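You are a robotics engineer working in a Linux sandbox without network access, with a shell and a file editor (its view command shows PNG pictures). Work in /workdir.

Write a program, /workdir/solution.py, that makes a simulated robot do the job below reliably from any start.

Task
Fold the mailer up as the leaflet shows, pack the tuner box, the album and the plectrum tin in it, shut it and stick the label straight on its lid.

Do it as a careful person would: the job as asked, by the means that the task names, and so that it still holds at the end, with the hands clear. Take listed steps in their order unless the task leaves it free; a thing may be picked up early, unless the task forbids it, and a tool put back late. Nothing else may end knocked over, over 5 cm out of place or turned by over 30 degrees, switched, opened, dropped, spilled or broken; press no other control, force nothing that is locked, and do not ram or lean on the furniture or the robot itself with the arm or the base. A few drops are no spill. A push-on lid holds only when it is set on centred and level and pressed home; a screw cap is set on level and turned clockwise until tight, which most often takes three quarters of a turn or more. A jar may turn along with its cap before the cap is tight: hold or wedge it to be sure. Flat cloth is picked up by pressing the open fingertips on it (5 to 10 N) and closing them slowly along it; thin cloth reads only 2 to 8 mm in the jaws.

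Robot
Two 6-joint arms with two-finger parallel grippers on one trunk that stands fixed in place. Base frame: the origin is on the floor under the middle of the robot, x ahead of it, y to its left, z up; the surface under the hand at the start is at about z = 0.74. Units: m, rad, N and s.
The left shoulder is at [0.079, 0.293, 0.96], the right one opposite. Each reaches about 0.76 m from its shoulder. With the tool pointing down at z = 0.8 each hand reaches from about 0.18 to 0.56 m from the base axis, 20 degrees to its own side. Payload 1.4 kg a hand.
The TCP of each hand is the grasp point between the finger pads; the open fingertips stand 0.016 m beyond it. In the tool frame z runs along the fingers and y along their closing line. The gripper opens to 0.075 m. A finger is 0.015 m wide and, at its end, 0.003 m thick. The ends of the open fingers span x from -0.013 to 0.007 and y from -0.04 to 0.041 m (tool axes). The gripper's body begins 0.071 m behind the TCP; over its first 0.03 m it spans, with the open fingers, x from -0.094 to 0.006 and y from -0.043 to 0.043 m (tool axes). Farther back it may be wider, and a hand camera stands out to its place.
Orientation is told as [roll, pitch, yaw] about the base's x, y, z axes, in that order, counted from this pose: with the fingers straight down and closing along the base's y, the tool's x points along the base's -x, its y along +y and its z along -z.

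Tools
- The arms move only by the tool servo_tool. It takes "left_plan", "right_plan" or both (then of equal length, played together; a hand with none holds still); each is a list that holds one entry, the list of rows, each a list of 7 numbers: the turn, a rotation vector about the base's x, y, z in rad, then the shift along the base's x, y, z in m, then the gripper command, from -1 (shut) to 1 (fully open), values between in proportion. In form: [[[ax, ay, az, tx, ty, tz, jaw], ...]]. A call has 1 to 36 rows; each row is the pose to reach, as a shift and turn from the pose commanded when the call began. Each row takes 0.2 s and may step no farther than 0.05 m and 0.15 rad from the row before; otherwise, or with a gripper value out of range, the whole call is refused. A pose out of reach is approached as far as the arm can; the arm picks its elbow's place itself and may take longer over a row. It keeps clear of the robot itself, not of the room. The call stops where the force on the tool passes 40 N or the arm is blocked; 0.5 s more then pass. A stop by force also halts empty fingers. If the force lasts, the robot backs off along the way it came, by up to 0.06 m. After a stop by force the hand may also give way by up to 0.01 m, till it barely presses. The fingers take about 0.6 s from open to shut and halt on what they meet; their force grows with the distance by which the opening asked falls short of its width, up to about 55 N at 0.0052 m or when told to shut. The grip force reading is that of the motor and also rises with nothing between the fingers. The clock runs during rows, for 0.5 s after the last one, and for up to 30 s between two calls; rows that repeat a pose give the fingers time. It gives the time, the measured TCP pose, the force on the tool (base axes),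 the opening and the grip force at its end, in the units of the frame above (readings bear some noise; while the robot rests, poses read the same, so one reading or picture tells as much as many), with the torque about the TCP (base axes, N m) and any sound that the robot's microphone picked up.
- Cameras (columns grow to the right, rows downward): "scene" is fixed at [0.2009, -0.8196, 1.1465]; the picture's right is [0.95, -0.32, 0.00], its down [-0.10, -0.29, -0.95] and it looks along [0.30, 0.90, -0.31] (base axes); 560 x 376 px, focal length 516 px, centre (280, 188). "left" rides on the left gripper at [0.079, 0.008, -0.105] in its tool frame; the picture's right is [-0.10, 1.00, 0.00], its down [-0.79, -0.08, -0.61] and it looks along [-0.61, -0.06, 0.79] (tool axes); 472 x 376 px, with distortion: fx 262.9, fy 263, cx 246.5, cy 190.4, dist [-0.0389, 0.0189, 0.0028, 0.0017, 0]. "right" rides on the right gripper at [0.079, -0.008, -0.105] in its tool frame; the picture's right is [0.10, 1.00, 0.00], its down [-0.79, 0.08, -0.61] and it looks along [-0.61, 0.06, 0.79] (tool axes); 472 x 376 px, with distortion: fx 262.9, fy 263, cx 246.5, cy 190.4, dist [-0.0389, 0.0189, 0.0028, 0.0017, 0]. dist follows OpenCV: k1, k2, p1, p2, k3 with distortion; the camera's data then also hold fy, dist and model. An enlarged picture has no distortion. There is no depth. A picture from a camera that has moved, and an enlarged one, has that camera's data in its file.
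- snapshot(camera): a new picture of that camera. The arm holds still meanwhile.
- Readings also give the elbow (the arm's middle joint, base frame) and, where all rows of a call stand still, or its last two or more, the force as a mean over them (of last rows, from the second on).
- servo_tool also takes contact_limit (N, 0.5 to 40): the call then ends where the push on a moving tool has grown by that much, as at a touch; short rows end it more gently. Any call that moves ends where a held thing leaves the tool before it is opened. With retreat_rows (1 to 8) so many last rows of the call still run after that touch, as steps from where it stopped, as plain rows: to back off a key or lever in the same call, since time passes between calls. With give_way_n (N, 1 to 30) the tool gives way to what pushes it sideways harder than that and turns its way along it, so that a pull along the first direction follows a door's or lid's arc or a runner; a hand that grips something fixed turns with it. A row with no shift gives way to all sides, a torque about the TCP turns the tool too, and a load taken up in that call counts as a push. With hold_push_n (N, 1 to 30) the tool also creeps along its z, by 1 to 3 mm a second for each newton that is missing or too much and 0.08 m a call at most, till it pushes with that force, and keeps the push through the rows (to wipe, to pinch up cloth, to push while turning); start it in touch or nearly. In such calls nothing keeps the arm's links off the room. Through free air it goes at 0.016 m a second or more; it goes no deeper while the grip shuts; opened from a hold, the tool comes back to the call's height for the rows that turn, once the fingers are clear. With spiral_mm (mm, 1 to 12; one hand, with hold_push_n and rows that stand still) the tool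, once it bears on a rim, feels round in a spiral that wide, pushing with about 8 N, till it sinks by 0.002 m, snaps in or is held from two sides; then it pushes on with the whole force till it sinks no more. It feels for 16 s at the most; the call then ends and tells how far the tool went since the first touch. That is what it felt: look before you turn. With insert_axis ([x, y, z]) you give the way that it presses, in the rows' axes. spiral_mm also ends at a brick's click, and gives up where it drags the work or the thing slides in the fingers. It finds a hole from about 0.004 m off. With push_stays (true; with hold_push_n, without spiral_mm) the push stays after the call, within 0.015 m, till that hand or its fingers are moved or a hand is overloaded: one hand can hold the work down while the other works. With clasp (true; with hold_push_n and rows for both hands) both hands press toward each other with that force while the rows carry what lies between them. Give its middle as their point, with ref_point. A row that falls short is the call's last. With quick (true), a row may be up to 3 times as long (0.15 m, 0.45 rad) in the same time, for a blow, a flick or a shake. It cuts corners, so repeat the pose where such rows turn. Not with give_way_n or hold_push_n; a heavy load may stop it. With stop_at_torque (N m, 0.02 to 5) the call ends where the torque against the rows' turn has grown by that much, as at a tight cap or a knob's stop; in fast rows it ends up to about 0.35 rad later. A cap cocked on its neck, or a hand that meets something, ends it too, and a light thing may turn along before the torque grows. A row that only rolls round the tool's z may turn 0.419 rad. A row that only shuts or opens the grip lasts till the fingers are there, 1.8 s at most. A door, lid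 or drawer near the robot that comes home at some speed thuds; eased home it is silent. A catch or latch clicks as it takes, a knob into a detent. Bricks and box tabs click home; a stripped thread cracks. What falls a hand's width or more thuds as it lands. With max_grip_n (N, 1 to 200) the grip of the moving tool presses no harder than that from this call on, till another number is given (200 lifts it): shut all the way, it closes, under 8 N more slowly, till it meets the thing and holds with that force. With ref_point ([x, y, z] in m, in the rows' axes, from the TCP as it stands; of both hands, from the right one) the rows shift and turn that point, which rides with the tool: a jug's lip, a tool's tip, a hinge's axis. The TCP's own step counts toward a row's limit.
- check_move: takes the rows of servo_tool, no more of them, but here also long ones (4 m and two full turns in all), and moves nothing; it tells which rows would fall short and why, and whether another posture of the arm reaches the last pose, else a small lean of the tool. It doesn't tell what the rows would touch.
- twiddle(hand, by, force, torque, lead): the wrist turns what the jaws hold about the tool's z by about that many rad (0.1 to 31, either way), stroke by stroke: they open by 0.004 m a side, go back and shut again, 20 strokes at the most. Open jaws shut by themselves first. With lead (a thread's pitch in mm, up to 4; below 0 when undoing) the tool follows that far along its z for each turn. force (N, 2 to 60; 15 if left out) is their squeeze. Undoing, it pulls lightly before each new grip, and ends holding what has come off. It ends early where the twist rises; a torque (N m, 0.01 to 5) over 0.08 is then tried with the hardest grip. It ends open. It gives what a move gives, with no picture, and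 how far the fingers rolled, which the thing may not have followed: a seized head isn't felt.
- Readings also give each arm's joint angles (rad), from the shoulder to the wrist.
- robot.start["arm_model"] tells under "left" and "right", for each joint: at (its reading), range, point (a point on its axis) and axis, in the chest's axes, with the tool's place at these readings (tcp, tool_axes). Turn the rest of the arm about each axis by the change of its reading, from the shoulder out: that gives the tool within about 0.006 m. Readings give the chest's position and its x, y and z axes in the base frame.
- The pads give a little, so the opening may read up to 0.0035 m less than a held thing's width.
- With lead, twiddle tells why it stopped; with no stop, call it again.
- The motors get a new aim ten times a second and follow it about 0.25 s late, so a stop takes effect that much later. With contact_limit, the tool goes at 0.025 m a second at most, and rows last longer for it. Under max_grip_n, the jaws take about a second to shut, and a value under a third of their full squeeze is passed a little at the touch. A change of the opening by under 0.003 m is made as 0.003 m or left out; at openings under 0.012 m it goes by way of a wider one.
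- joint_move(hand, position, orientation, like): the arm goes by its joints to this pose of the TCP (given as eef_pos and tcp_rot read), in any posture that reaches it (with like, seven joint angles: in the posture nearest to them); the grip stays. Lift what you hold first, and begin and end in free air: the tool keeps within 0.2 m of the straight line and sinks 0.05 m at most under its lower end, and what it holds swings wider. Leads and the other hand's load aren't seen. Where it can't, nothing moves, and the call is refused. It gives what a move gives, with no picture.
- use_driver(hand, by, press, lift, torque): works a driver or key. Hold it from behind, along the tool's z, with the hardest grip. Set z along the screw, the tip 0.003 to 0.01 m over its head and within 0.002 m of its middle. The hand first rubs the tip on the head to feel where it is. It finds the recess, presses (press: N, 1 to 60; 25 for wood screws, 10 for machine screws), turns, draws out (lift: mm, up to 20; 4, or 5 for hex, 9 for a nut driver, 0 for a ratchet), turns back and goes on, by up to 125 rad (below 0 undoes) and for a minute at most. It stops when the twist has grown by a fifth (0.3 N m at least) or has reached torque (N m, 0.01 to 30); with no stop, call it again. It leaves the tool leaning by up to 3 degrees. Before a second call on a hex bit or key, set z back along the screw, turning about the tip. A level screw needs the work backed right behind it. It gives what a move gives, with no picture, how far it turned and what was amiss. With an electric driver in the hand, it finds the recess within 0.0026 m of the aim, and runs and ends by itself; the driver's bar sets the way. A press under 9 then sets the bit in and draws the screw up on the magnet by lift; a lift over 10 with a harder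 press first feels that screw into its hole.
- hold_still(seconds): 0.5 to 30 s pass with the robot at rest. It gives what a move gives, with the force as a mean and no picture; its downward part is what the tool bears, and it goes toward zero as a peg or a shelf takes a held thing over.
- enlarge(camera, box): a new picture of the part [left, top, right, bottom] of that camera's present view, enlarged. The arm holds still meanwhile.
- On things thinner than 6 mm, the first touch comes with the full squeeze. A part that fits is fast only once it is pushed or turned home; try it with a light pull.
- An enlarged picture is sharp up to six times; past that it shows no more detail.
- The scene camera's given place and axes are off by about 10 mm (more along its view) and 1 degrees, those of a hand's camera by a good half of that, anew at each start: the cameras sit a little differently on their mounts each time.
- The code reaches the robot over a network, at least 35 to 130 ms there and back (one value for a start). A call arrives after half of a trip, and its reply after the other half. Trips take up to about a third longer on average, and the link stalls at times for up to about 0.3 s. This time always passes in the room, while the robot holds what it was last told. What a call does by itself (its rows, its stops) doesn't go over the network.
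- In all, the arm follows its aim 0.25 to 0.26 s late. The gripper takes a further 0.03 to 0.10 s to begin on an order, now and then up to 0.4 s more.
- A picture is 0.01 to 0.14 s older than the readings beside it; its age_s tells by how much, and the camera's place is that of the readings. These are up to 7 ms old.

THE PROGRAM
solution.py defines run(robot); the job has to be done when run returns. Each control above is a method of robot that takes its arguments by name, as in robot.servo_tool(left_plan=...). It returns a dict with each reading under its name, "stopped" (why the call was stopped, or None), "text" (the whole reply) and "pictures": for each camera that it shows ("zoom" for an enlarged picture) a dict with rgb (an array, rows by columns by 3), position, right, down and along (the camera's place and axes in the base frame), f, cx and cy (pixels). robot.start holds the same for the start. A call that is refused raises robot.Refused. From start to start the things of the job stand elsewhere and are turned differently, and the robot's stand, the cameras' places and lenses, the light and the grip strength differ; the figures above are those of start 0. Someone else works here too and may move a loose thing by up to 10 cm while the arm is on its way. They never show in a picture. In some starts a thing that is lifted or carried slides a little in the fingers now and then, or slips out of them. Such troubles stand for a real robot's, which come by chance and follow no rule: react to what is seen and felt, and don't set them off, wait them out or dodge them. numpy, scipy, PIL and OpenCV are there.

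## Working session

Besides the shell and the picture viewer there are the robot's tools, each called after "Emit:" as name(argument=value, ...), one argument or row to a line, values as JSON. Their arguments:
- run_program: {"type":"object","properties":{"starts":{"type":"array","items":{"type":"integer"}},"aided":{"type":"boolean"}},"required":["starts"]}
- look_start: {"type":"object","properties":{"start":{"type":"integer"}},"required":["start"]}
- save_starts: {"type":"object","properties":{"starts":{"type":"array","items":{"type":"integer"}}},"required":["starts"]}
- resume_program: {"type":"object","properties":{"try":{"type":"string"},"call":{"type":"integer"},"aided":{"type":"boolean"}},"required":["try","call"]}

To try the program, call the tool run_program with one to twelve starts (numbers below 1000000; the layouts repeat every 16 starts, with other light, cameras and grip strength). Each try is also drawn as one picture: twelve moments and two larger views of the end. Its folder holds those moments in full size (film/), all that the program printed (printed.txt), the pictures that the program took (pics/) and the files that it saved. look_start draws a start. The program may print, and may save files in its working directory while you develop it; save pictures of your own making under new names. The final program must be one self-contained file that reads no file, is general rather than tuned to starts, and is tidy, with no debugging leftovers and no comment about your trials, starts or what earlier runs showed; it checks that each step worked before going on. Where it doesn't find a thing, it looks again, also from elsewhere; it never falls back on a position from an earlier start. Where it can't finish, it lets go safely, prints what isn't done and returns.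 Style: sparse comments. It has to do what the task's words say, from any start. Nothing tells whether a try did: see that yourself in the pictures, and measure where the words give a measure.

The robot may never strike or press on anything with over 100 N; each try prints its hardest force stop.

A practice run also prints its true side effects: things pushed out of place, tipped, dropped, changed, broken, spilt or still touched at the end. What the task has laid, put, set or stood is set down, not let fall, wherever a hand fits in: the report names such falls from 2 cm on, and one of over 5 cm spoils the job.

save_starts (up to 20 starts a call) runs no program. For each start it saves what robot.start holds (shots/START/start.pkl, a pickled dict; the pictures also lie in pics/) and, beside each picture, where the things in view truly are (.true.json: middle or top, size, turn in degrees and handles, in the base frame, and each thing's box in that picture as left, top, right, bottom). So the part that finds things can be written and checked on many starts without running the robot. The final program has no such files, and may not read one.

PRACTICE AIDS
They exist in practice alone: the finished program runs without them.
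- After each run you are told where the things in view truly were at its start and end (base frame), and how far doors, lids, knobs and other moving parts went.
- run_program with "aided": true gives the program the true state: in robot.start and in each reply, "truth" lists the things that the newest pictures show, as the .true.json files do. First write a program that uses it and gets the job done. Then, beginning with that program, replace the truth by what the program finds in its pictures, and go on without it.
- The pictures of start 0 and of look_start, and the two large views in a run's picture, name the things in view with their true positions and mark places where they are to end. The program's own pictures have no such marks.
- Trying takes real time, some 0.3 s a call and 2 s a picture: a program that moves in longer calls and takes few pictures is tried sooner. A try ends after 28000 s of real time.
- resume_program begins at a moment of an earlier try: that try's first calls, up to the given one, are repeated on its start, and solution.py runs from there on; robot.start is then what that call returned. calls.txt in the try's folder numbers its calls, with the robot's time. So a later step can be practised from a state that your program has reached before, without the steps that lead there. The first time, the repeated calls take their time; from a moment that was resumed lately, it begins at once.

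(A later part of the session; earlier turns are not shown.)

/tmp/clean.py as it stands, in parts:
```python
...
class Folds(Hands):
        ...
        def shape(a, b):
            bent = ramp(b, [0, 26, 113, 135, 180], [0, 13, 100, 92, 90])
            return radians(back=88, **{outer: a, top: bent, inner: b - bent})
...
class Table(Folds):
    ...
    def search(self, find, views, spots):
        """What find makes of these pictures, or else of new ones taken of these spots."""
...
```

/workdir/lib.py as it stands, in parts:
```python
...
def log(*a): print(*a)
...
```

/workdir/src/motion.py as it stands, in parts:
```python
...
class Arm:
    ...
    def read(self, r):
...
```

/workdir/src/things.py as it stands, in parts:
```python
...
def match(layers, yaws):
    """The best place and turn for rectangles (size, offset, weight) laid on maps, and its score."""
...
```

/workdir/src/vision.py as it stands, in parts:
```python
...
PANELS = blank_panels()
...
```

View /workdir/pics/m.png

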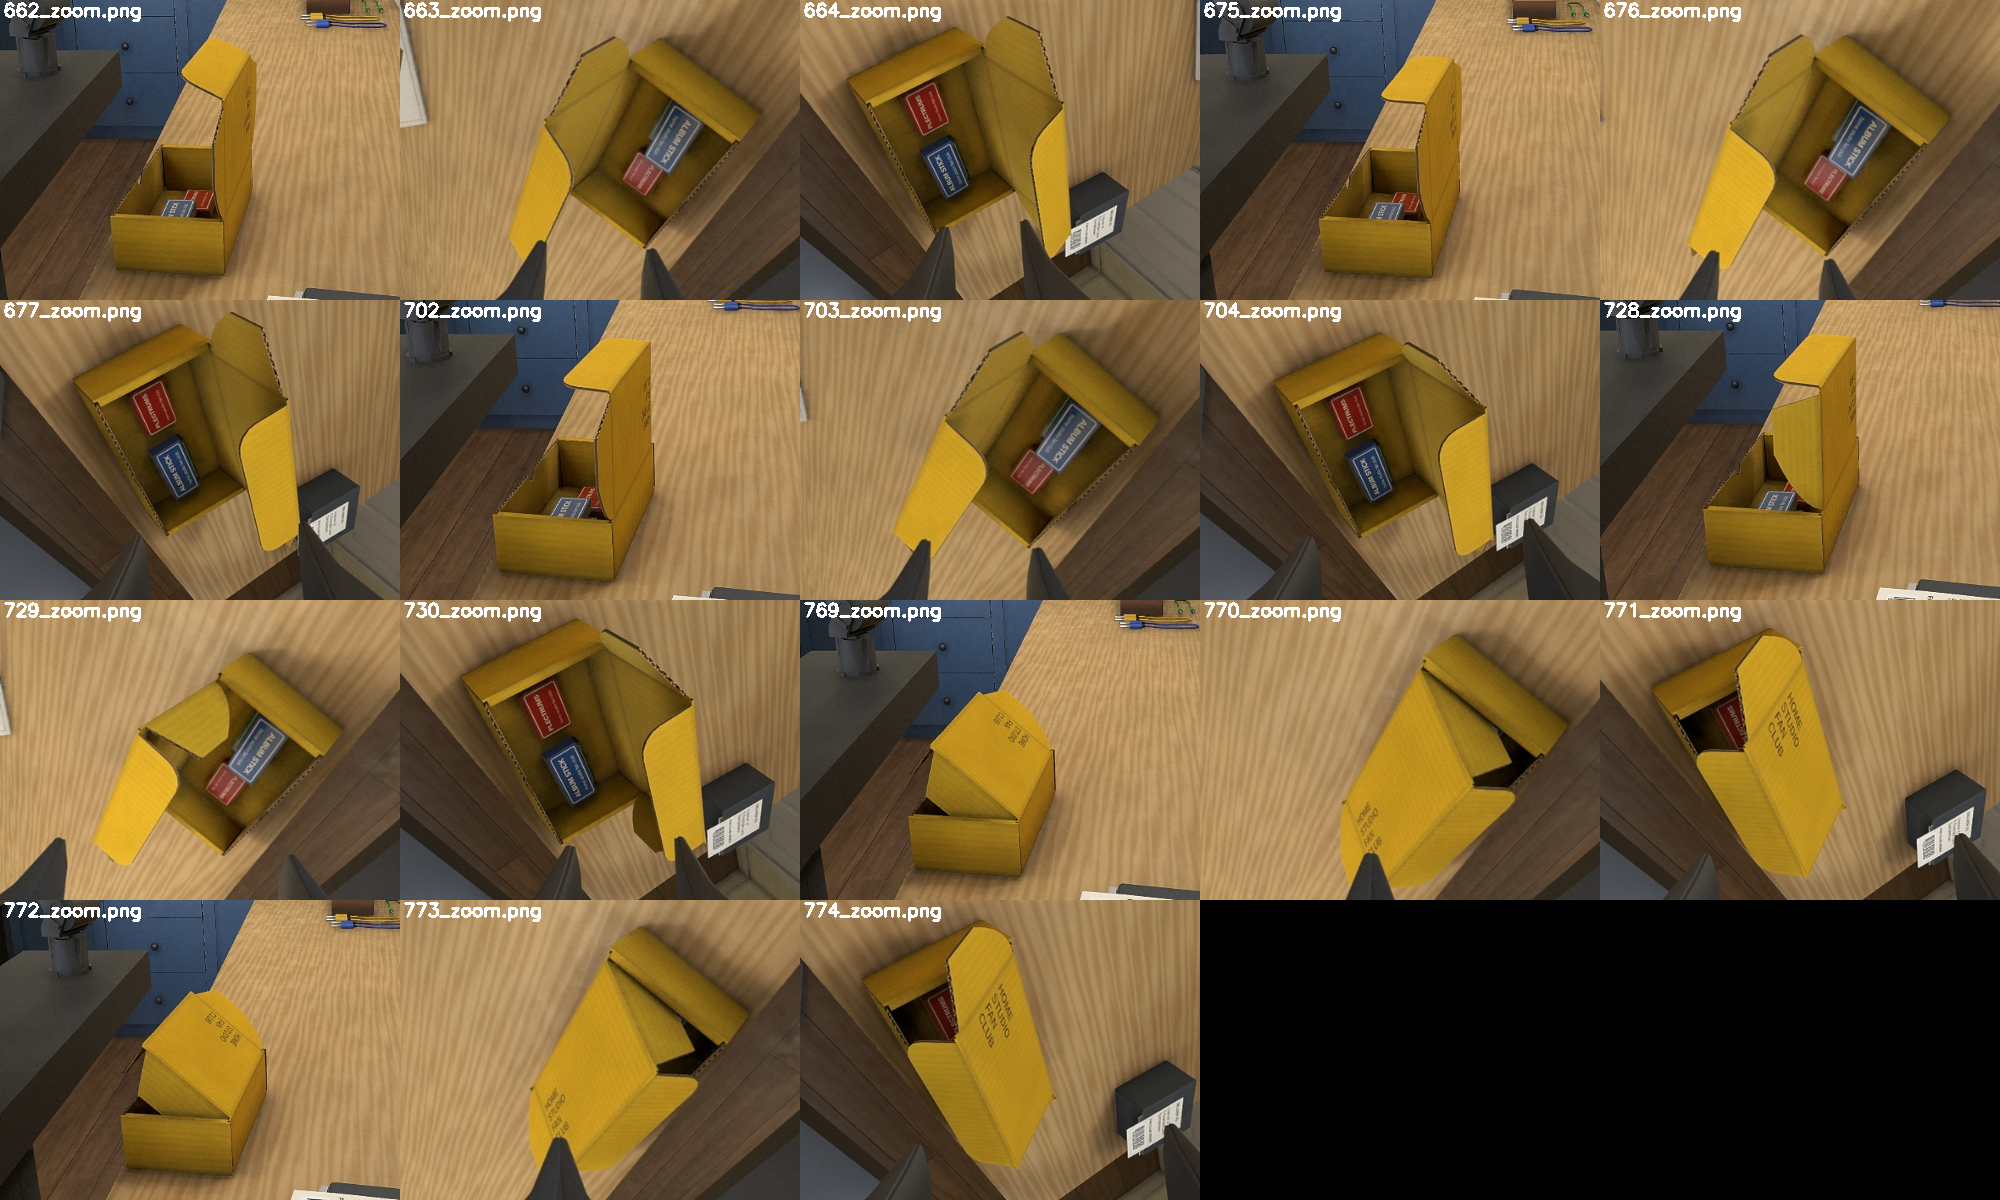

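```bash
cd /workdir; ls runs/103_start170/pics | grep png | tail -60 | tr '\n' ' '; python3 - <<'E'
import cv2,numpy as np,glob
def mont(ims,cols,out):
    H=max(i.shape[0] for i in ims);W=max(i.shape[1] for i in ims)
    M=np.zeros((H*((len(ims)+cols-1)//cols),W*cols,3),np.uint8)
    for k,i in enumerate(ims): M[k//cols*H:k//cols*H+i.shape[0],k%cols*W:k%cols*W+i.shape[1]]=i
    cv2.imwrite(out,M)
ims=[]
for f in ['171/pics/677_zoom','171/pics/690_left','171/pics/702_zoom','171/pics/704_zoom','171/pics/708_left','171/pics/748_left']:
    i=cv2.resize(cv2.imread('runs/103_start'+f+'.png'),(660,520),interpolation=cv2.INTER_CUBIC); cv2.putText(i,f,(3,16),0,0.6,(255,255,255),2); ims.append(i)
mont(ims,3,'pics/m.png')
E
```

```text
509_zoom.png 513_left.png 534_left.png 536_zoom.png 537_zoom.png 538_zoom.png 542_right.png 547_zoom.png 548_right.png 549_zoom.png 554_zoom.png 555_zoom.png 556_zoom.png 560_right.png 568_left.png 569_zoom.png 570_right.png 581_zoom.png 582_zoom.png 583_zoom.png 588_left.png 598_zoom.png 599_zoom.png 600_zoom.png 604_right.png 614_left.png 624_zoom.png 625_zoom.png 626_zoom.png 631_left.png 640_right.png 650_zoom.png 651_zoom.png 652_zoom.png 656_right.png 671_left.png 691_zoom.png 692_zoom.png 693_zoom.png 697_left.png 702_zoom.png 703_zoom.png 704_zoom.png 705_zoom.png 706_zoom.png 707_zoom.png 710_right.png 711_scene.png 717_right.png 728_zoom.png 729_zoom.png 734_zoom.png 735_zoom.png 740_zoom.png 741_zoom.png 770_zoom.png 771_zoom.png 772_zoom.png 776_right.png 790_right.png 
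```

View /workdir/pics/m.png

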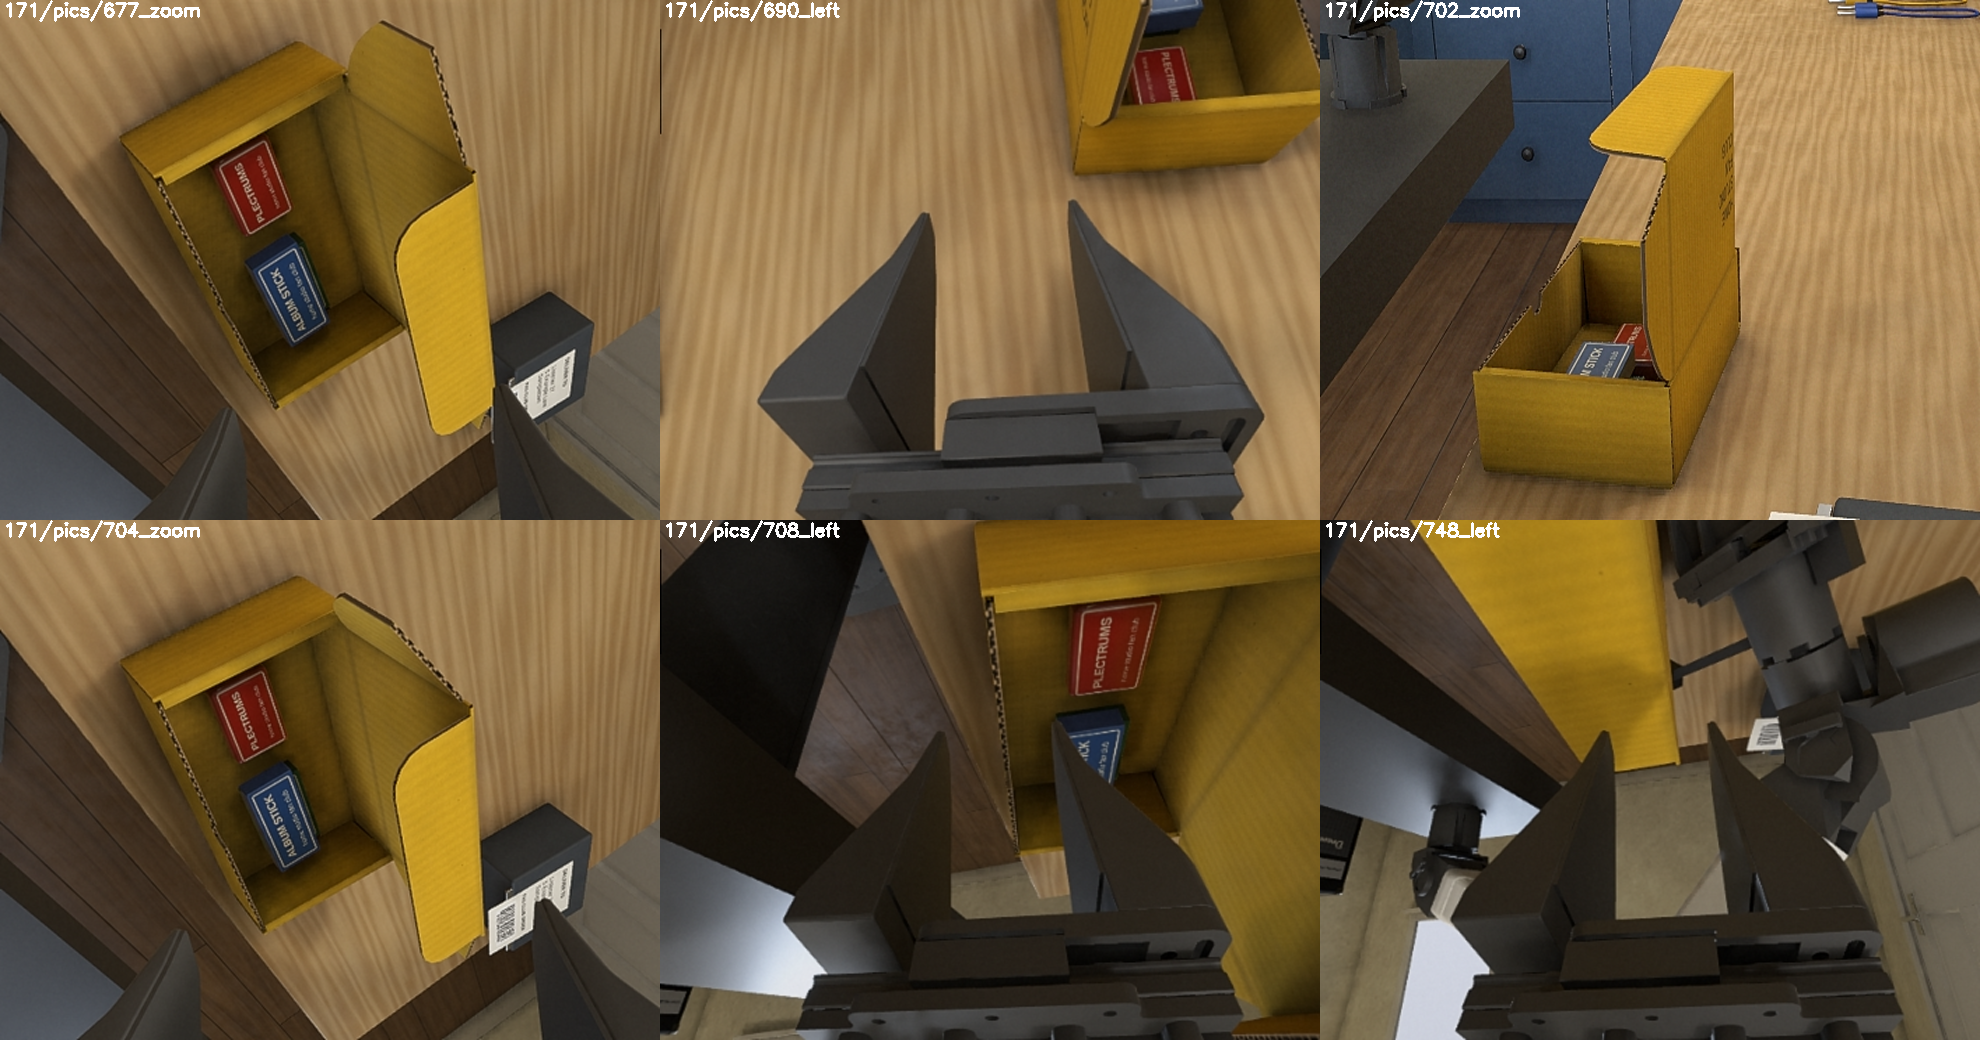

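```bash
cd /workdir; ls runs/103_start161/pics | grep png | tail -62 | tr '\n' ' '; python3 - <<'E'
import cv2,numpy as np,glob
def mont(ims,cols,out):
    H=max(i.shape[0] for i in ims);W=max(i.shape[1] for i in ims)
    M=np.zeros((H*((len(ims)+cols-1)//cols),W*cols,3),np.uint8)
    for k,i in enumerate(ims): M[k//cols*H:k//cols*H+i.shape[0],k%cols*W:k%cols*W+i.shape[1]]=i
    cv2.imwrite(out,M)
fs=sorted(glob.glob('runs/103_start161/pics/*.png'))
fs=[f for f in fs if 760<int(f.split('/')[-1][:3])]
ims=[]
for f in fs[-42:]:
    i=cv2.resize(cv2.imread(f),(285,220),interpolation=cv2.INTER_AREA); cv2.putText(i,f.split('/')[-1],(3,16),0,0.6,(255,255,255),2); ims.append(i)
mont(ims,7,'pics/m.png')
E
cat runs/103_start161/pics/900_zoom.json; cat tr.sh; sed -n 100,113p src/dev.py
```

```text
691_zoom.png 692_zoom.png 693_zoom.png 696_right.png 701_zoom.png 702_right.png 703_zoom.png 707_zoom.png 708_zoom.png 709_zoom.png 713_right.png 721_left.png 722_zoom.png 723_right.png 734_zoom.png 735_zoom.png 736_zoom.png 740_left.png 745_zoom.png 746_zoom.png 747_zoom.png 751_right.png 759_left.png 769_zoom.png 770_zoom.png 771_zoom.png 774_left.png 784_right.png 794_zoom.png 795_zoom.png 796_zoom.png 797_zoom.png 798_zoom.png 799_zoom.png 803_left.png 813_right.png 823_zoom.png 824_zoom.png 825_zoom.png 826_zoom.png 827_zoom.png 828_zoom.png 832_right.png 837_zoom.png 838_right.png 839_zoom.png 843_zoom.png 844_zoom.png 845_zoom.png 849_left.png 859_right.png 869_zoom.png 870_zoom.png 871_zoom.png 872_zoom.png 873_zoom.png 874_zoom.png 878_left.png 888_right.png 898_zoom.png 899_zoom.png 900_zoom.png {"position": [0.2787, 0.3332, 1.2209], "right": [0.7601, -0.3213, 0.5648], "down": [-0.649, -0.4195, 0.6347], "along": [0.0329, -0.849, -0.5274], "f": 559.9, "cx": 284.9, "cy": 321.5,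 "age_s": 0.042}#!/bin/bash
# tr.sh run from to hand keys : compact trace
python3 - "$@" <<'E'
import sys,re,glob
r,a,b,h=sys.argv[1:5]; keys=sys.argv[5].split(',') if len(sys.argv)>5 else []
f=glob.glob('/workdir/runs/%s/trace.txt'%r)[0]
for l in open(f):
    n,s=l.split()[:2]
    if int(a)<=int(n)<=int(b) and s in h:
        d=eval(l[l.index('{'):].replace('np.float64','')); t=re.sub(r'(cmd|q) \[[^]]*\] ?','',l[:l.index('{')]); t=re.sub(r'\s+',' ',t).replace('[ ','[').replace('. ',' ').replace('.]',']')
        print(t,' '.join('%s=%s'%(k,d[k]) for k in keys if k in d))
E
_send=Body.send; _t=[]
def boxpos(b):
    for t in b.robot.truth or []:
        if t['name']=='mailer' and hasattr(b,'G'):
            E=inv(b.M)@b.G@truthM(b.robot.truth); return {'box':[round(float(x),1) for x in (*E[:2,3]*1000,yaw_of(E)/D,t.get('tilt',0))]}
    return {}
def _traced(b,rows,**o):
    r=_send(b,rows,**o)
    if not _t: _t.append(open('trace.txt','w'))
    if b.M is not None:
        f=lambda T:(app(inv(b.M),T[:3,3])*1000).round(1); g=lambda v:(b.M[:3,:3].T@v).round(1)
        for h in rows:
            a=b.arms[h]; print(b.robot.n,h[0],'goal',f(a.goal),'at',f(a.at),'cmd',f(a.cmd),'push',g(a.push),'F',g(np.array(b.reply[a.name+'_ft_force'])),'w',a.width,'q',(a.q/D).round(1),{k:v for k,v in tangles(b.robot.truth).items() if abs(v)>0.7}|boxpos(b),file=_t[0],flush=True)
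    return r
```

View /workdir/pics/m.png

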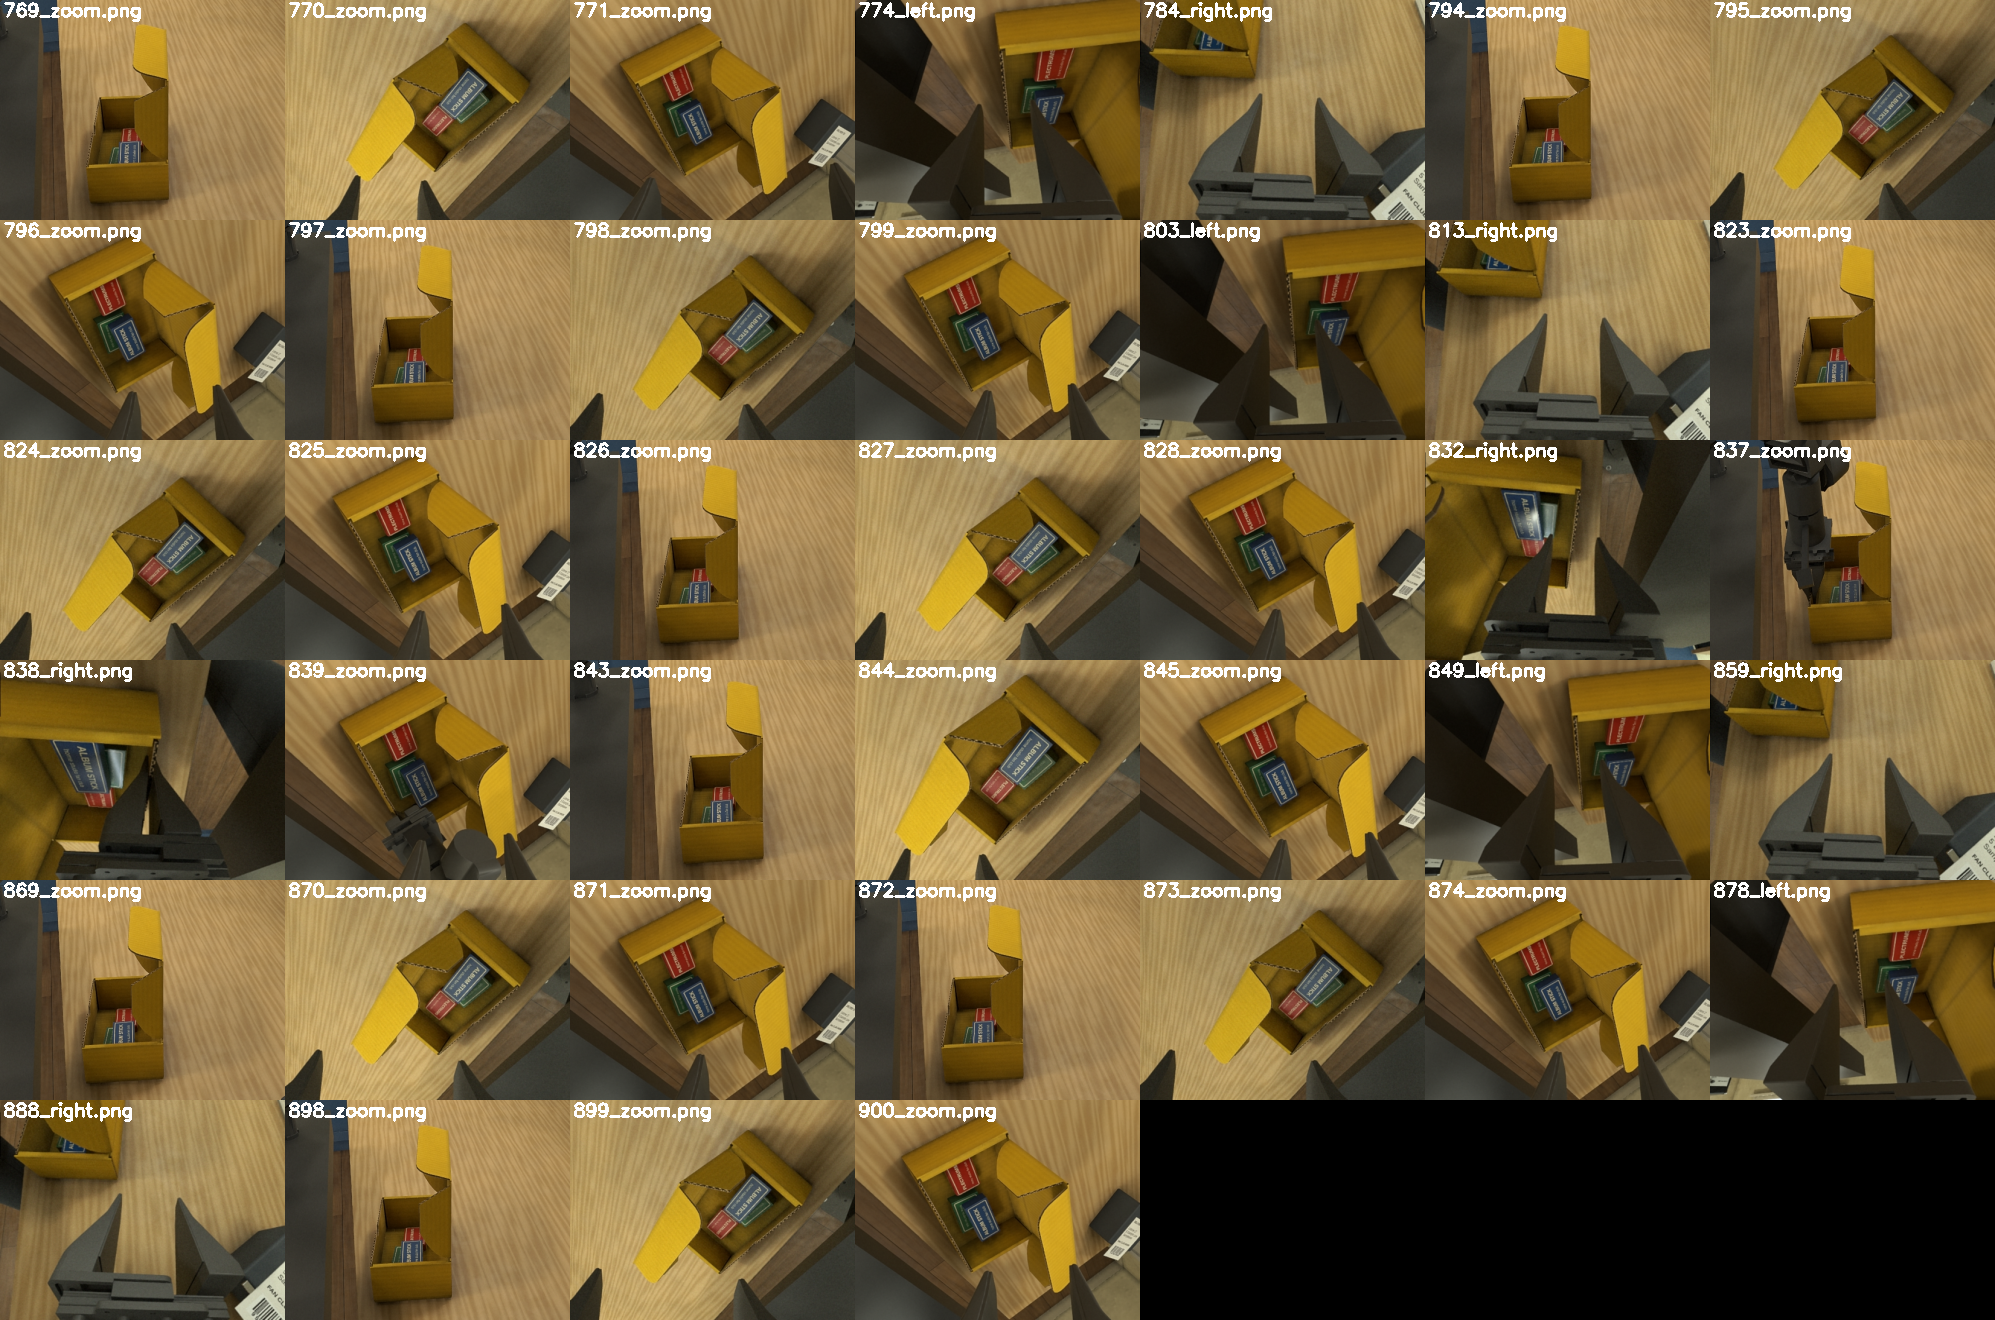

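```bash
cd /workdir; cat src/hands.py; sed -n 95,235p src/motion.py
```

```text
PARK = np.array([17, -24, 92, 82, 76, -86]) * D  # high to the side, with the camera on the work
HOLD = 20.0  # N with which a hand holds the mailer down


def ramp(x, xs, ys):
    return float(np.interp(x, xs, ys))


class Hands(World):
    """Planned moves among the things on the table."""

    def __init__(self, robot):
        super().__init__(robot)
        self.fixed = NOTHING  # points of the label feeder
        self.items, self.label = {}, None
        self.carrier = None  # the arm that holds an item
        self.peeled = False  # whether the right hand holds the label
        self.pinches = 0  # how often it has reached for it
        self.failures = 0  # how often the present step has failed

    def other(self, arm):
        return self.right if arm is self.left else self.left

    def degrees(self, name):
        return self.angles[name] / D

    def spot(self, u, v, z=0.0):
        return app(self.M, [u, v, z])

    def way(self, u, v, z=0.0):
        return self.M[:3, :3] @ unit([u, v, z])

    def frame(self, name, **angles):
        return self.M @ panel_poses({**self.angles, **angles})[name]

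    def things(self, skip=(), **angles):
        poses = panel_poses({**self.angles, **angles})
        card = [app(self.M @ poses[n], P) for n, P in PANEL_POINTS.items() if n not in skip]
        P = np.vstack(card + [self.fixed] * ("feeder" not in skip) + [item.points() for n, item in self.items.items() if n not in skip])
        return P[P[:, 2] > TABLE + 0.005]

    def occupied(self, arm):
        """The points that an arm's motors are told to take up."""
        return arm_points(arm, motor_angles(arm, arm.q_goal[None], arm.push)[0], arm.opening)

    def travel(self, arm, q, opening=None, room=0.025):
        """Goes to a posture through free air."""
        opening = arm.opening if opening is None else opening
        for _ in range(3):
            self.resync(arm)
            Q, _ = route(arm, arm.q_goal, q, max(opening, arm.opening, arm.width), self.things(), self.occupied(self.other(arm)), room)
            done = self.move({arm: [Way(arm.chain.fk(p), opening, NO_PUSH, 0.035) for p in between(Q, 2)[1:]]}, again=0)
            if done and gap(arm.at, arm.goal)[0] < 0.017:
                return
        raise Failed("the way was blocked")

    def park(self, *arms):
        for a in arms:
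            if np.abs(a.q - PARK).max() > 0.1:
                self.travel(a, PARK)

    def watch(self, arm, point, way, distance):
        """Points a hand's camera at a place, along that way."""
        camera = nudge(self.lenses[arm.name].on_hand, arm.mount)
        ray = camera[:3, :3] @ unit([0, -0.25, 1])
        aim = Aim(point, camera[:3, 3] + distance * ray, [(ray, unit(way), 6)], 0.075, things=self.things(),
                  other=self.occupied(self.other(arm)), firm=0.1, room=0.04, touch=False)
        self.travel(arm, self.plan(arm, [[aim]], 1).Q[0], 0.075)

    def land(self, arm, T):
        """Comes down from just above T until the tips rest on what lies there."""
        self.move({arm: Way(shift(T, 0.009 * Z), speed=0.005)})
        self.settle(arm)
        self.move({arm: Way(shift(T, -0.004 * Z), speed=0.003)})
        arm.rest()

    def lift_off(self, arm, T):
        self.move({arm: Way(push=NO_PUSH)})
        arm.rest()
        self.move({arm: Way(T, speed=0.02)})

    def let_up(self, hold):
        self.lift_off(hold.arm, hold.poses[0])

    def plan_hold(self, arm, spots, things, other, brace=NO_PUSH):
        """Where and how a hand can press the mailer down, clear of the other hand's work."""
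        choices, lean = [], self.way(0.15, -0.5 * arm.side, -1)
        for p in spots:
            down = Aim(self.spot(*p, THICK), leans=[(Z, lean, 2)], push=brace - HOLD * Z, things=things, other=other)
            above = Aim(down.at + 0.03 * Z - 0.02 * lean, leans=down.leans, things=self.things(), touch=False, room=0.01)
            choices.append([above, down])
        return self.plan(arm, choices, 8)

    def hold(self, plan, force=HOLD):
        arm = plan.arm
        self.travel(arm, plan.Q[0], 0.0)
        self.land(arm, plan.poses[1])
        self.move({arm: Way(push=-force * Z)})

    def work(self, arm, ways, **options):
        """Moves one hand; if the other holds the mailer down, it leans against the push."""
        holder = self.other(arm)
        if holder.push[2] > -5:
            return self.move({arm: ways}, **options)
        push, brace = arm.push, []
        for w in ways:
            push = push if w.push is None else np.asarray(w.push, float)
            brace.append(Way(push=holder.push * Z - 0.75 * push * [1, 1, 0]))
        return self.move({arm: ways, holder: brace}, **options)

    def sight(self, arm):
        """Where this hand's camera sees the mailer."""
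        view = self.picture(arm.name)
        fit = Fit([view], self.M, self.angles, self.locked)
        fit.refine((14, 9, 5, 3, 3), {n: 4 * D for n, a in self.angles.items() if a > 0.3}, 0.015)
        near = app(inv(self.M), arm.at[:3, 3]) * [1, 1, 0]
        seen = shift(fit.M, app(view.T @ fit.camera(0) @ fit.M, near) - app(fit.M, near))
        if fit.share < 0.35:
            return self.look(0.016).M
        self.M = fit.M
        return seen

    def approach(self, plan):
        """Goes to a plan's first posture and gives its poses, moved to where this hand sees the mailer."""
        arm = plan.arm
        self.travel(arm, plan.Q[0], plan.aims[0].opening)
        self.settle(arm, tol=0.002, tries=2)
        moved = self.sight(arm) @ inv(plan.M)
        distance, angle = gap(moved @ plan.poses[1], plan.poses[1])
        require(distance < 0.03 and angle < 12 * D, "the mailer has moved")
        plan.poses, plan.M = [moved @ T for T in plan.poses], moved @ plan.M
        return plan.poses

    def plan(self, arm, choices, smooth):
        plan = Plan(arm, choices, smooth=smooth)
        plan.M = self.M
        return plan

    def follow(self, plan, keys, speed=0.008, loaded=True, **options):
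        ways = [Way(plan.poses[k], plan.aims[k].opening, plan.aims[k].push * loaded, speed) for k in keys]
        return self.work(plan.arm, ways, **options)
    def correction(self):
        e = np.clip(self.q_goal - self.q, -0.03, 0.03)
        ahead = self.lead * LAG
        new = np.where(e * ahead > 0, ahead + e, np.sign(e) * LAG * 0.8)
        self.lead = np.where(np.abs(e) > [0.0012, 0.002, 0.002, 0.004, 0.004, 0.008], new, ahead) / LAG
        return self.aim()

    def solids(self, q=None, width=None):
        """Convex pieces that make up the hand, then those of the arm."""
        T, _, p = self.chain.fk(self.q if q is None else q, True)
        hand = [app(T, s) for s in hand_solids(self.width if width is None else width)]
        motor = app(T, WRIST) + MOTOR * (p[4] - app(T, WRIST))
        links = [(p[0] - 0.03 * Z, p[1], 0.05), (p[1], p[2], 0.045), (p[2], p[3], 0.045), (p[3], motor, 0.042), (motor, p[5], 0.04)]
        return hand, [np.vstack([a + r * BALL, b + r * BALL]) for a, b, r in links]


def slab(x0, x1, y0, y1, z):
    return [(x, y, z) for x in (x0, x1) for y in (y0, y1)]


BALL = np.array([unit(np.subtract(p, 1)) for p in np.ndindex(3, 3, 3) if p != (1, 1, 1)])
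FINGER = [(0, -0.006, 0.003), (-0.027, -0.031, 0.008), (-0.051, -0.052, 0.018), (-0.067, -0.094, 0.026), (-0.085, -0.094, 0.029)]


def hand_solids(width):
    out = []
    for s in (-1, 1):
        cuts = [slab(x, 0.006, s * width / 2, s * (width / 2 + t), z) for z, x, t in FINGER]
        out += [a + b for a, b in zip(cuts, cuts[1:])]
    half = max(0.046, width / 2 + 0.03)
    out.append(slab(-0.098, 0.006, -half, half, -0.085) + slab(-0.098, 0.006, -0.046, 0.046, -0.11))
    out.append(slab(-0.095, -0.014, -0.03, 0.03, -0.11) + slab(-0.075, -0.014, -0.03, 0.03, -0.17))
    out.append(slab(-0.02, 0.11, -0.02, 0.02, -0.115) + slab(-0.02, 0.11, -0.02, 0.02, -0.15))
    return [np.array(s) for s in out]


class Way:
    """A waypoint: pose, jaw opening and push on the surroundings; None keeps the last."""

    def __init__(self, T=None, opening=None, push=None, speed=0.03):
        self.T, self.opening, self.push, self.speed = T, opening, push, speed


class Body:
    """Both arms, moved by waypoints."""

    def __init__(self, robot):
        self.robot = robot
        self.arms = {h: Arm(h, robot.start) for h in SIDES}
        self.left, self.right = self.arms["left"], self.arms["right"]
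        self.reply = robot.start
        self.clicks = 0

    def send(self, rows, again=2, **options):
        """Plays rows of commands; after a stop by force it takes them up again that many times."""
        count = len(next(iter(rows.values())))
        for a in range(0, count, 36):
            plans, first = {}, {h: self.arms[h].cmd for h in rows}
            for h, part in rows.items():
                arm, part = self.arms[h], part[a:a + 36]
                C = arm.cmd @ inv(TO_TIP)
                plans[h + "_plan"] = [[
                    [*map(float, logr(T[:3, :3] @ C[:3, :3].T)), *map(float, (T @ inv(TO_TIP) - C)[:3, 3]),
                     float(np.clip(w / 0.0375 - 1, -1, 1))] for T, w in part]]
                arm.cmd = part[-1][0]
            try:
                self.reply = self.robot.servo_tool(**plans, **options)
            except self.robot.Refused:
                for h in rows:
                    self.arms[h].rebase(first[h])
                raise
            self.clicks += self.reply["text"].count("click")
            for arm in self.arms.values():
                arm.read(self.reply)
            short = re.findall(r"(left|right) hand out of reach.*?\(row (\d+):.*?short by ([\d.]+) m", self.reply["text"])
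            stop = re.search(r"row (\d+).*(left the tool|force on the tool)", self.reply["stopped"] or "")
            if stop and (again or "left" in stop[2]):
                still = {h: [(arm.cmd, arm.opening)] for h, arm in self.arms.items() if h not in rows}
                for arm in self.arms.values():
                    arm.cmd = arm.reported
                if still:
                    self.play(still)
                done = a + min(int(stop[1]), count - a - 1)
                return self.play({h: part[done:] for h, part in rows.items()}, again=again - ("force" in stop[2]), **options)
            if self.reply["stopped"]:
                for arm in self.arms.values():
                    arm.rebase()
                return False
            if short:
                k = min(int(row) for _, row, _ in short)
                for h in rows:
                    A, B = (first[h], *[T for T, _ in rows[h][a:]])[k - 1:k + 1]
                    left = sum(float(d) for g, row, d in short if g == h and int(row) == k)
                    self.arms[h].rebase(blend(B, A, min(1.0, left / (gap(A, B)[0] + 1e-6))))
                return False
        return True

    def play(self, rows, **options):
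        """Sends commands, with rows put in where a step would be too long."""
        last = {h: self.arms[h].cmd for h in rows}
        out = {h: [] for h in rows}
        for i in range(len(next(iter(rows.values())))):
            steps = [gap(last[h] @ inv(TO_TIP), rows[h][i][0] @ inv(TO_TIP)) for h in rows]
            n = int(max(max(d / 0.047, a / 0.14) for d, a in steps)) + 1
            for h in rows:
                T, w = rows[h][i]
                out[h] += [(blend(last[h], T, (k + 1) / n), w) for k in range(n)]
                last[h] = T
        return self.send(out, **options)

    def move(self, ways, hold=0, **options):
        """ways maps arms to waypoints; the arms' n-th waypoints are reached together."""
        ways = {a: w if isinstance(w, list) else [w] for a, w in ways.items()}
        rows = {a.name: [] for a in ways}
        for i in range(max(map(len, ways.values()))):
            legs, n = {}, 1
            for a, ws in ways.items():
                w = ws[i] if i < len(ws) else Way()
                T = a.goal if w.T is None else w.T
                push = a.push if w.push is None else np.asarray(w.push, float)
                d, ang = gap(a.goal, T)
                n = max(n, int(np.ceil(max(d / w.speed, ang / 0.12, np.linalg.norm(push - a.push) / 3) - 1e-6)))
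                legs[a] = (a.goal, T, a.push, push, a.opening)
                a.opening = a.opening if w.opening is None else w.opening
            for a, (A, B, f, g, was) in legs.items():
                for t in np.arange(1, n + 1) / n:
                    rows[a.name].append((a.command(blend(A, B, t), f + t * (g - f)), was + t * (a.opening - was)))
        for h in rows:
            rows[h] += rows[h][-1:] * hold
        return self.play(rows, **options)

    def settle(self, *arms, tol=0.0012, tries=3):
        for _ in range(tries):
            off = [a for a in arms if gap(a.at, a.goal)[0] > tol]
            if not off:
                break
            self.play({a.name: [(a.correction(), a.opening)] for a in off})

    def resync(self, arm):
        """In free air: if the hand is far from where it was sent, gives the motors an absolute command."""
        distance, angle = gap(arm.at, arm.goal)
```

```bash
cd /workdir; cat > /tmp/w.py <<'E'
import re,glob,numpy as np
for d in sorted(glob.glob('runs/101_start*')+glob.glob('runs/102_start*')):
    L=open(d+'/log.txt').read().splitlines()
    marks={int(m[1]):int(m[2]) for l in L for m in [re.match(r'== (\d+) .*call (\d+)',l)] if m}
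    if 15 not in marks: continue
    looks=[(int(m[1]),m[2],int(m[3]),m[4]) for l in L for m in [re.match(r'\s+look (\d+).*(wing_[lr]) (-?\d+)/None\(([\d.]+)',l)] if m and int(m[1])>marks[15] and int(m[1])<=marks.get(17,9999)]
    for l in open(d+'/trace.txt'):
        n,h=l.split()[:2]; n=int(n)
        if marks[15]<n<=marks.get(17,9999):
            g=lambda k:np.array(re.search(k+r' \[([^]]*)\]',l)[1].split(),float)
            w=float(re.search(r' w ([\d.]+)',l)[1])
            go=g('goal')
            if abs(go[1])<50 and go[2]>90 and w<0.03 and w>0.01:
                nx=[x for x in looks if x[0]>n]
                print(d[5:],n,h,'goal',go,'err',(g('at')-go).round(1),'w',w,'F',g('F'),nx[0][1:] if nx else None)
E
python3 /tmp/w.py; grep -n "wing" src/vision.py | head; python3 - <<'E'
exec(open('/workdir/lib.py').read())
print(PANELS['wing_l'])
E
```

```text
101_start128 702 l goal [ 55.9  38.5 125.5] err [-3.1  2.7 -4. ] w 0.0192 F [-1.4  1.6  0.5] ('wing_l', 95, '0.8')
101_start128 745 r goal [ 58.6 -37.3 128.1] err [ 15.5 -15.4  -1.3] w 0.0201 F [ 0.8 -7.8 -0.5] ('wing_r', 28, '0.8')
101_start128 745 r goal [ 58.6 -37.3 128.1] err [ 15.5 -15.4  -1.3] w 0.0201 F [ 0.8 -7.8 -0.5] ('wing_r', 28, '0.8')
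101_start128 794 r goal [ 58.9 -37.4 127.7] err [ 15.7 -13.1   0.7] w 0.0207 F [-0.3 -7.   0.4] ('wing_r', 29, '0.9')
101_start128 794 r goal [ 58.9 -37.4 127.7] err [ 15.7 -13.1   0.7] w 0.0207 F [-0.3 -7.   0.4] ('wing_r', 29, '0.9')
101_start128 823 r goal [ 55.5 -37.7 128.6] err [ 12.6 -12.6  -0.7] w 0.0192 F [-1.4 -4.5  0.8] ('wing_r', 30, '0.8')
101_start128 823 r goal [ 55.5 -37.7 128.6] err [ 12.6 -12.6  -0.7] w 0.0192 F [-1.4 -4.5  0.8] ('wing_r', 30, '0.8')
101_start128 873 r goal [ 57.2 -37.5 128.8] err [ 13.8 -12.7  -2.8] w 0.0207 F [-1.  -7.6  1.3] ('wing_r', 29, '0.9')
101_start128 873 r goal [ 57.2 -37.5 128.8] err [ 13.8 -12.7  -2.8] w 0.0207 F [-1.  -7.6  1.3] ('wing_r', 29, '0.9')
101_start129 609 l goal [ 56.9  38.5 126.7] err [-0.1  3.1 -3.2] w 0.0202 F [-3.1  0.9  0.4] ('wing_l', 97, '0.6')
101_start129 634 r goal [ 61.1 -36.7 131.2] err [-1.1 -2.5 -3.9] w 0.0208 F [-3.  -0.7  0.7] ('wing_r', 90, '0.6')
101_start133 653 l goal [ 59.7  38.3 127.3] err [ 0.6  1.3 -1.3] w 0.0182 F [-2.2 -0.3  1. ] ('wing_l', 94, '0.9')
101_start133 677 r goal [ 61.  -36.3 129.2] err [-2.4 -2.8 -3.2] w 0.021 F [-1.6 -1.9  0.9] ('wing_r', 97, '0.7')
101_start134 581 l goal [ 56.4  38.5 125.4] err [ 1.9  3.5 -3.4] w 0.0206 F [-3.3 -0.2  0.2] ('wing_l', 93, '0.8')
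101_start134 606 r goal [ 60.8 -36.9 129.1] err [-2.5 -3.1 -4. ] w 0.0208 F [-4.  -1.   0.1] ('wing_r', 92, '0.9')
101_start135 608 l goal [ 58.5  38.7 123.9] err [ 1.5  2.7 -2.9] w 0.0208 F [-3.3 -0.   0.8] ('wing_l', 95, '0.7')
101_start135 632 r goal [ 61.2 -37.6 127.8] err [-1.8 -1.6 -1.8] w 0.0192 F [-3.8 -0.8  1.3] ('wing_r', 94, '0.6')
101_start137 535 l goal [ 57.1  37.7 129. ] err [ 0.4  1.7 -1.7] w 0.0203 F [-2.6  0.7  1.1] ('wing_l', 94, '0.7')
101_start137 560 r goal [ 61.4 -36.3 129. ] err [-3.4 -4.  -5.3] w 0.0202 F [-2.8 -1.2  1. ] ('wing_r', 89, '0.7')
101_start138 513 l goal [ 56.8  37.9 129.2] err [ 0.9  2.3 -1.5] w 0.0205 F [-2.4  1.5  2.1] ('wing_l', 95, '0.7')
101_start138 555 r goal [ 61.  -37.5 128.1] err [-1.2 -1.7 -1.1] w 0.02 F [-3.9  0.6  1.5] ('wing_r', 92, '0.8')
101_start139 586 l goal [ 58.2  38.6 125.1] err [ 0.2  3.2 -4.8] w 0.0204 F [-3.9 -0.1  0.4] ('wing_l', 96, '0.7')
101_start139 611 r goal [ 61.2 -36.6 128. ] err [-2.  -1.8 -2.8] w 0.0182 F [-3.5 -0.9  0.8] ('wing_r', 93, '0.9')
101_start141 691 l goal [ 56.7  38.2 128.3] err [ 1.9  3.1 -2.7] w 0.0209 F [-3.   0.   0.3] ('wing_l', 95, '0.8')
101_start141 716 r goal [ 59.9 -37.1 130.6] err [-3.2 -3.7 -6.8] w 0.0209 F [-3.2 -0.8  0.9] ('wing_r', 92, '0.8')
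101_start143 646 l goal [ 56.5  38.2 126.3] err [ 2.5  3.5 -2.3] w 0.0205 F [-2.   0.7  1.2] ('wing_l', 93, '0.8')
101_start143 671 r goal [ 59.7 -37.2 129.6] err [ 0.9 -3.9 -3.5] w 0.0201 F [-2.8 -0.9  0.9] ('wing_r', 92, '0.7')
102_start128 634 l goal [ 56.1  38.3 126.8] err [-0.6  4.2 -5.2] w 0.0201 F [-1.7  1.   0.6] ('wing_l', 93, '0.8')
102_start128 659 r goal [ 59.2 -37.1 128.6] err [-1.9 -1.5 -1.5] w 0.0204 F [-2.3 -0.5  0.8] ('wing_r', 95, '0.8')
102_start131 585 l goal [ 57.   38.2 127.4] err [-0.1  3.7 -3.1] w 0.0204 F [-2.9 -0.2  0.7] ('wing_l', 93, '0.9')
102_start131 627 r goal [ 59.7 -37.  128.9] err [-2.1 -2.6 -2.6] w 0.0182 F [-3.3 -0.8  0.3] ('wing_r', 95, '0.9')
102_start132 617 l goal [ 60.9  38.2 127.7] err [-1.8  1.6 -3.9] w 0.0184 F [-3.2 -0.9  0.6] ('wing_l', 95, '0.7')
102_start132 641 r goal [ 62.3 -37.3 126. ] err [-1.  -3.  -2.3] w 0.0204 F [-3.5 -1.4  1. ] ('wing_r', 90, '0.6')
102_start136 627 l goal [ 56.6  38.4 126.5] err [ 1.6  2.4 -2.9] w 0.02 F [-2.8  0.9  0.9] ('wing_l', 94, '0.8')
102_start136 651 r goal [ 59.9 -37.5 129. ] err [-1.6 -2.3 -4.3] w 0.0202 F [-2.6 -1.   0.3] ('wing_r', 94, '0.9')
102_start140 633 l goal [ 56.7  37.3 128.3] err [-0.8  2.8 -2.6] w 0.0217 F [-2.   0.9  0.2] ('wing_l', 94, '0.8')
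102_start140 658 r goal [ 60.8 -37.5 127.6] err [-2.8 -1.9 -4.6] w 0.0205 F [-4.2 -0.9  0.8] ('wing_r', 92, '0.6')
102_start142 805 l goal [ 61.3  38.1 128.4] err [ 0.3  0.9 -1.4] w 0.019 F [-3.2 -0.4  1.7] ('wing_l', 96, '0.8')
102_start142 829 r goal [ 61.4 -37.6 126.4] err [-0.2 -1.7 -3.8] w 0.0201 F [-1.7 -0.7  0. ] ('wing_r', 94, '0.9')
102_start144 579 l goal [ 56.5  38.1 127.8] err [-0.6  1.5 -2. ] w 0.0204 F [-1.9 -0.1  0.7] ('wing_l', 94, '0.7')
102_start144 603 r goal [ 59.4 -36.7 129.9] err [-1.7 -2.  -2.5] w 0.0208 F [-4.1 -1.4  0.1] ('wing_r', 95, '0.6')
102_start150 682 l goal [ 57.1  38.9 124.1] err [ 2.   3.3 -3.7] w 0.0203 F [-2.6  1.   0.1] ('wing_l', 94, '0.8')
102_start150 707 r goal [ 60.4 -36.5 131.1] err [-2.4 -3.  -4. ] w 0.0204 F [-3.6 -0.6  0.7] ('wing_r', 92, '0.7')
102_start155 591 l goal [ 56.7  37.8 128. ] err [ 1.4  3.6 -3.4] w 0.0207 F [-3.   0.9  1.7] ('wing_l', 93, '0.7')
102_start155 616 r goal [ 60.9 -36.5 129.7] err [-2.1 -0.8 -4.5] w 0.0205 F [-2.9  0.   0. ] ('wing_r', 93, '0.6')
102_start157 693 l goal [ 56.7  38.3 128.4] err [ 2.8  2.1 -2.3] w 0.0203 F [-2.6  1.6  0.6] ('wing_l', 96, '0.6')
102_start157 718 r goal [ 60.5 -36.7 131.4] err [-2.7 -2.8 -6. ] w 0.0204 F [-2.8 -1.7  0.6] ('wing_r', 92, '0.9')
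102_start159 587 l goal [ 59.4  37.7 128.8] err [ 0.7  3.  -1.6] w 0.0201 F [-2.8  0.2  1. ] ('wing_l', 94, '0.7')
102_start159 627 r goal [ 63.3 -38.4 127.8] err [-1.6 -2.5 -3.5] w 0.0182 F [-3.6  0.   0.5] ('wing_r', 93, '0.7')
22:    wing = [(132.5, 97), (137, 112), (149, 127), (165, 140), (185, 150), (233, 150), (251, 97)]
31:        P["wing_" + n] = ("lid", (193, 97 * s), (s, 0), side(wing))
('lid', array([0.19, 0.1 , 0.  ]), array([1., 0., 0.]), array([[0.13, 0.1 ],
       [0.14, 0.11],
       [0.15, 0.13],
       [0.17, 0.14],
       [0.18, 0.15],
       [0.23, 0.15],
       [0.25, 0.1 ]]))
```

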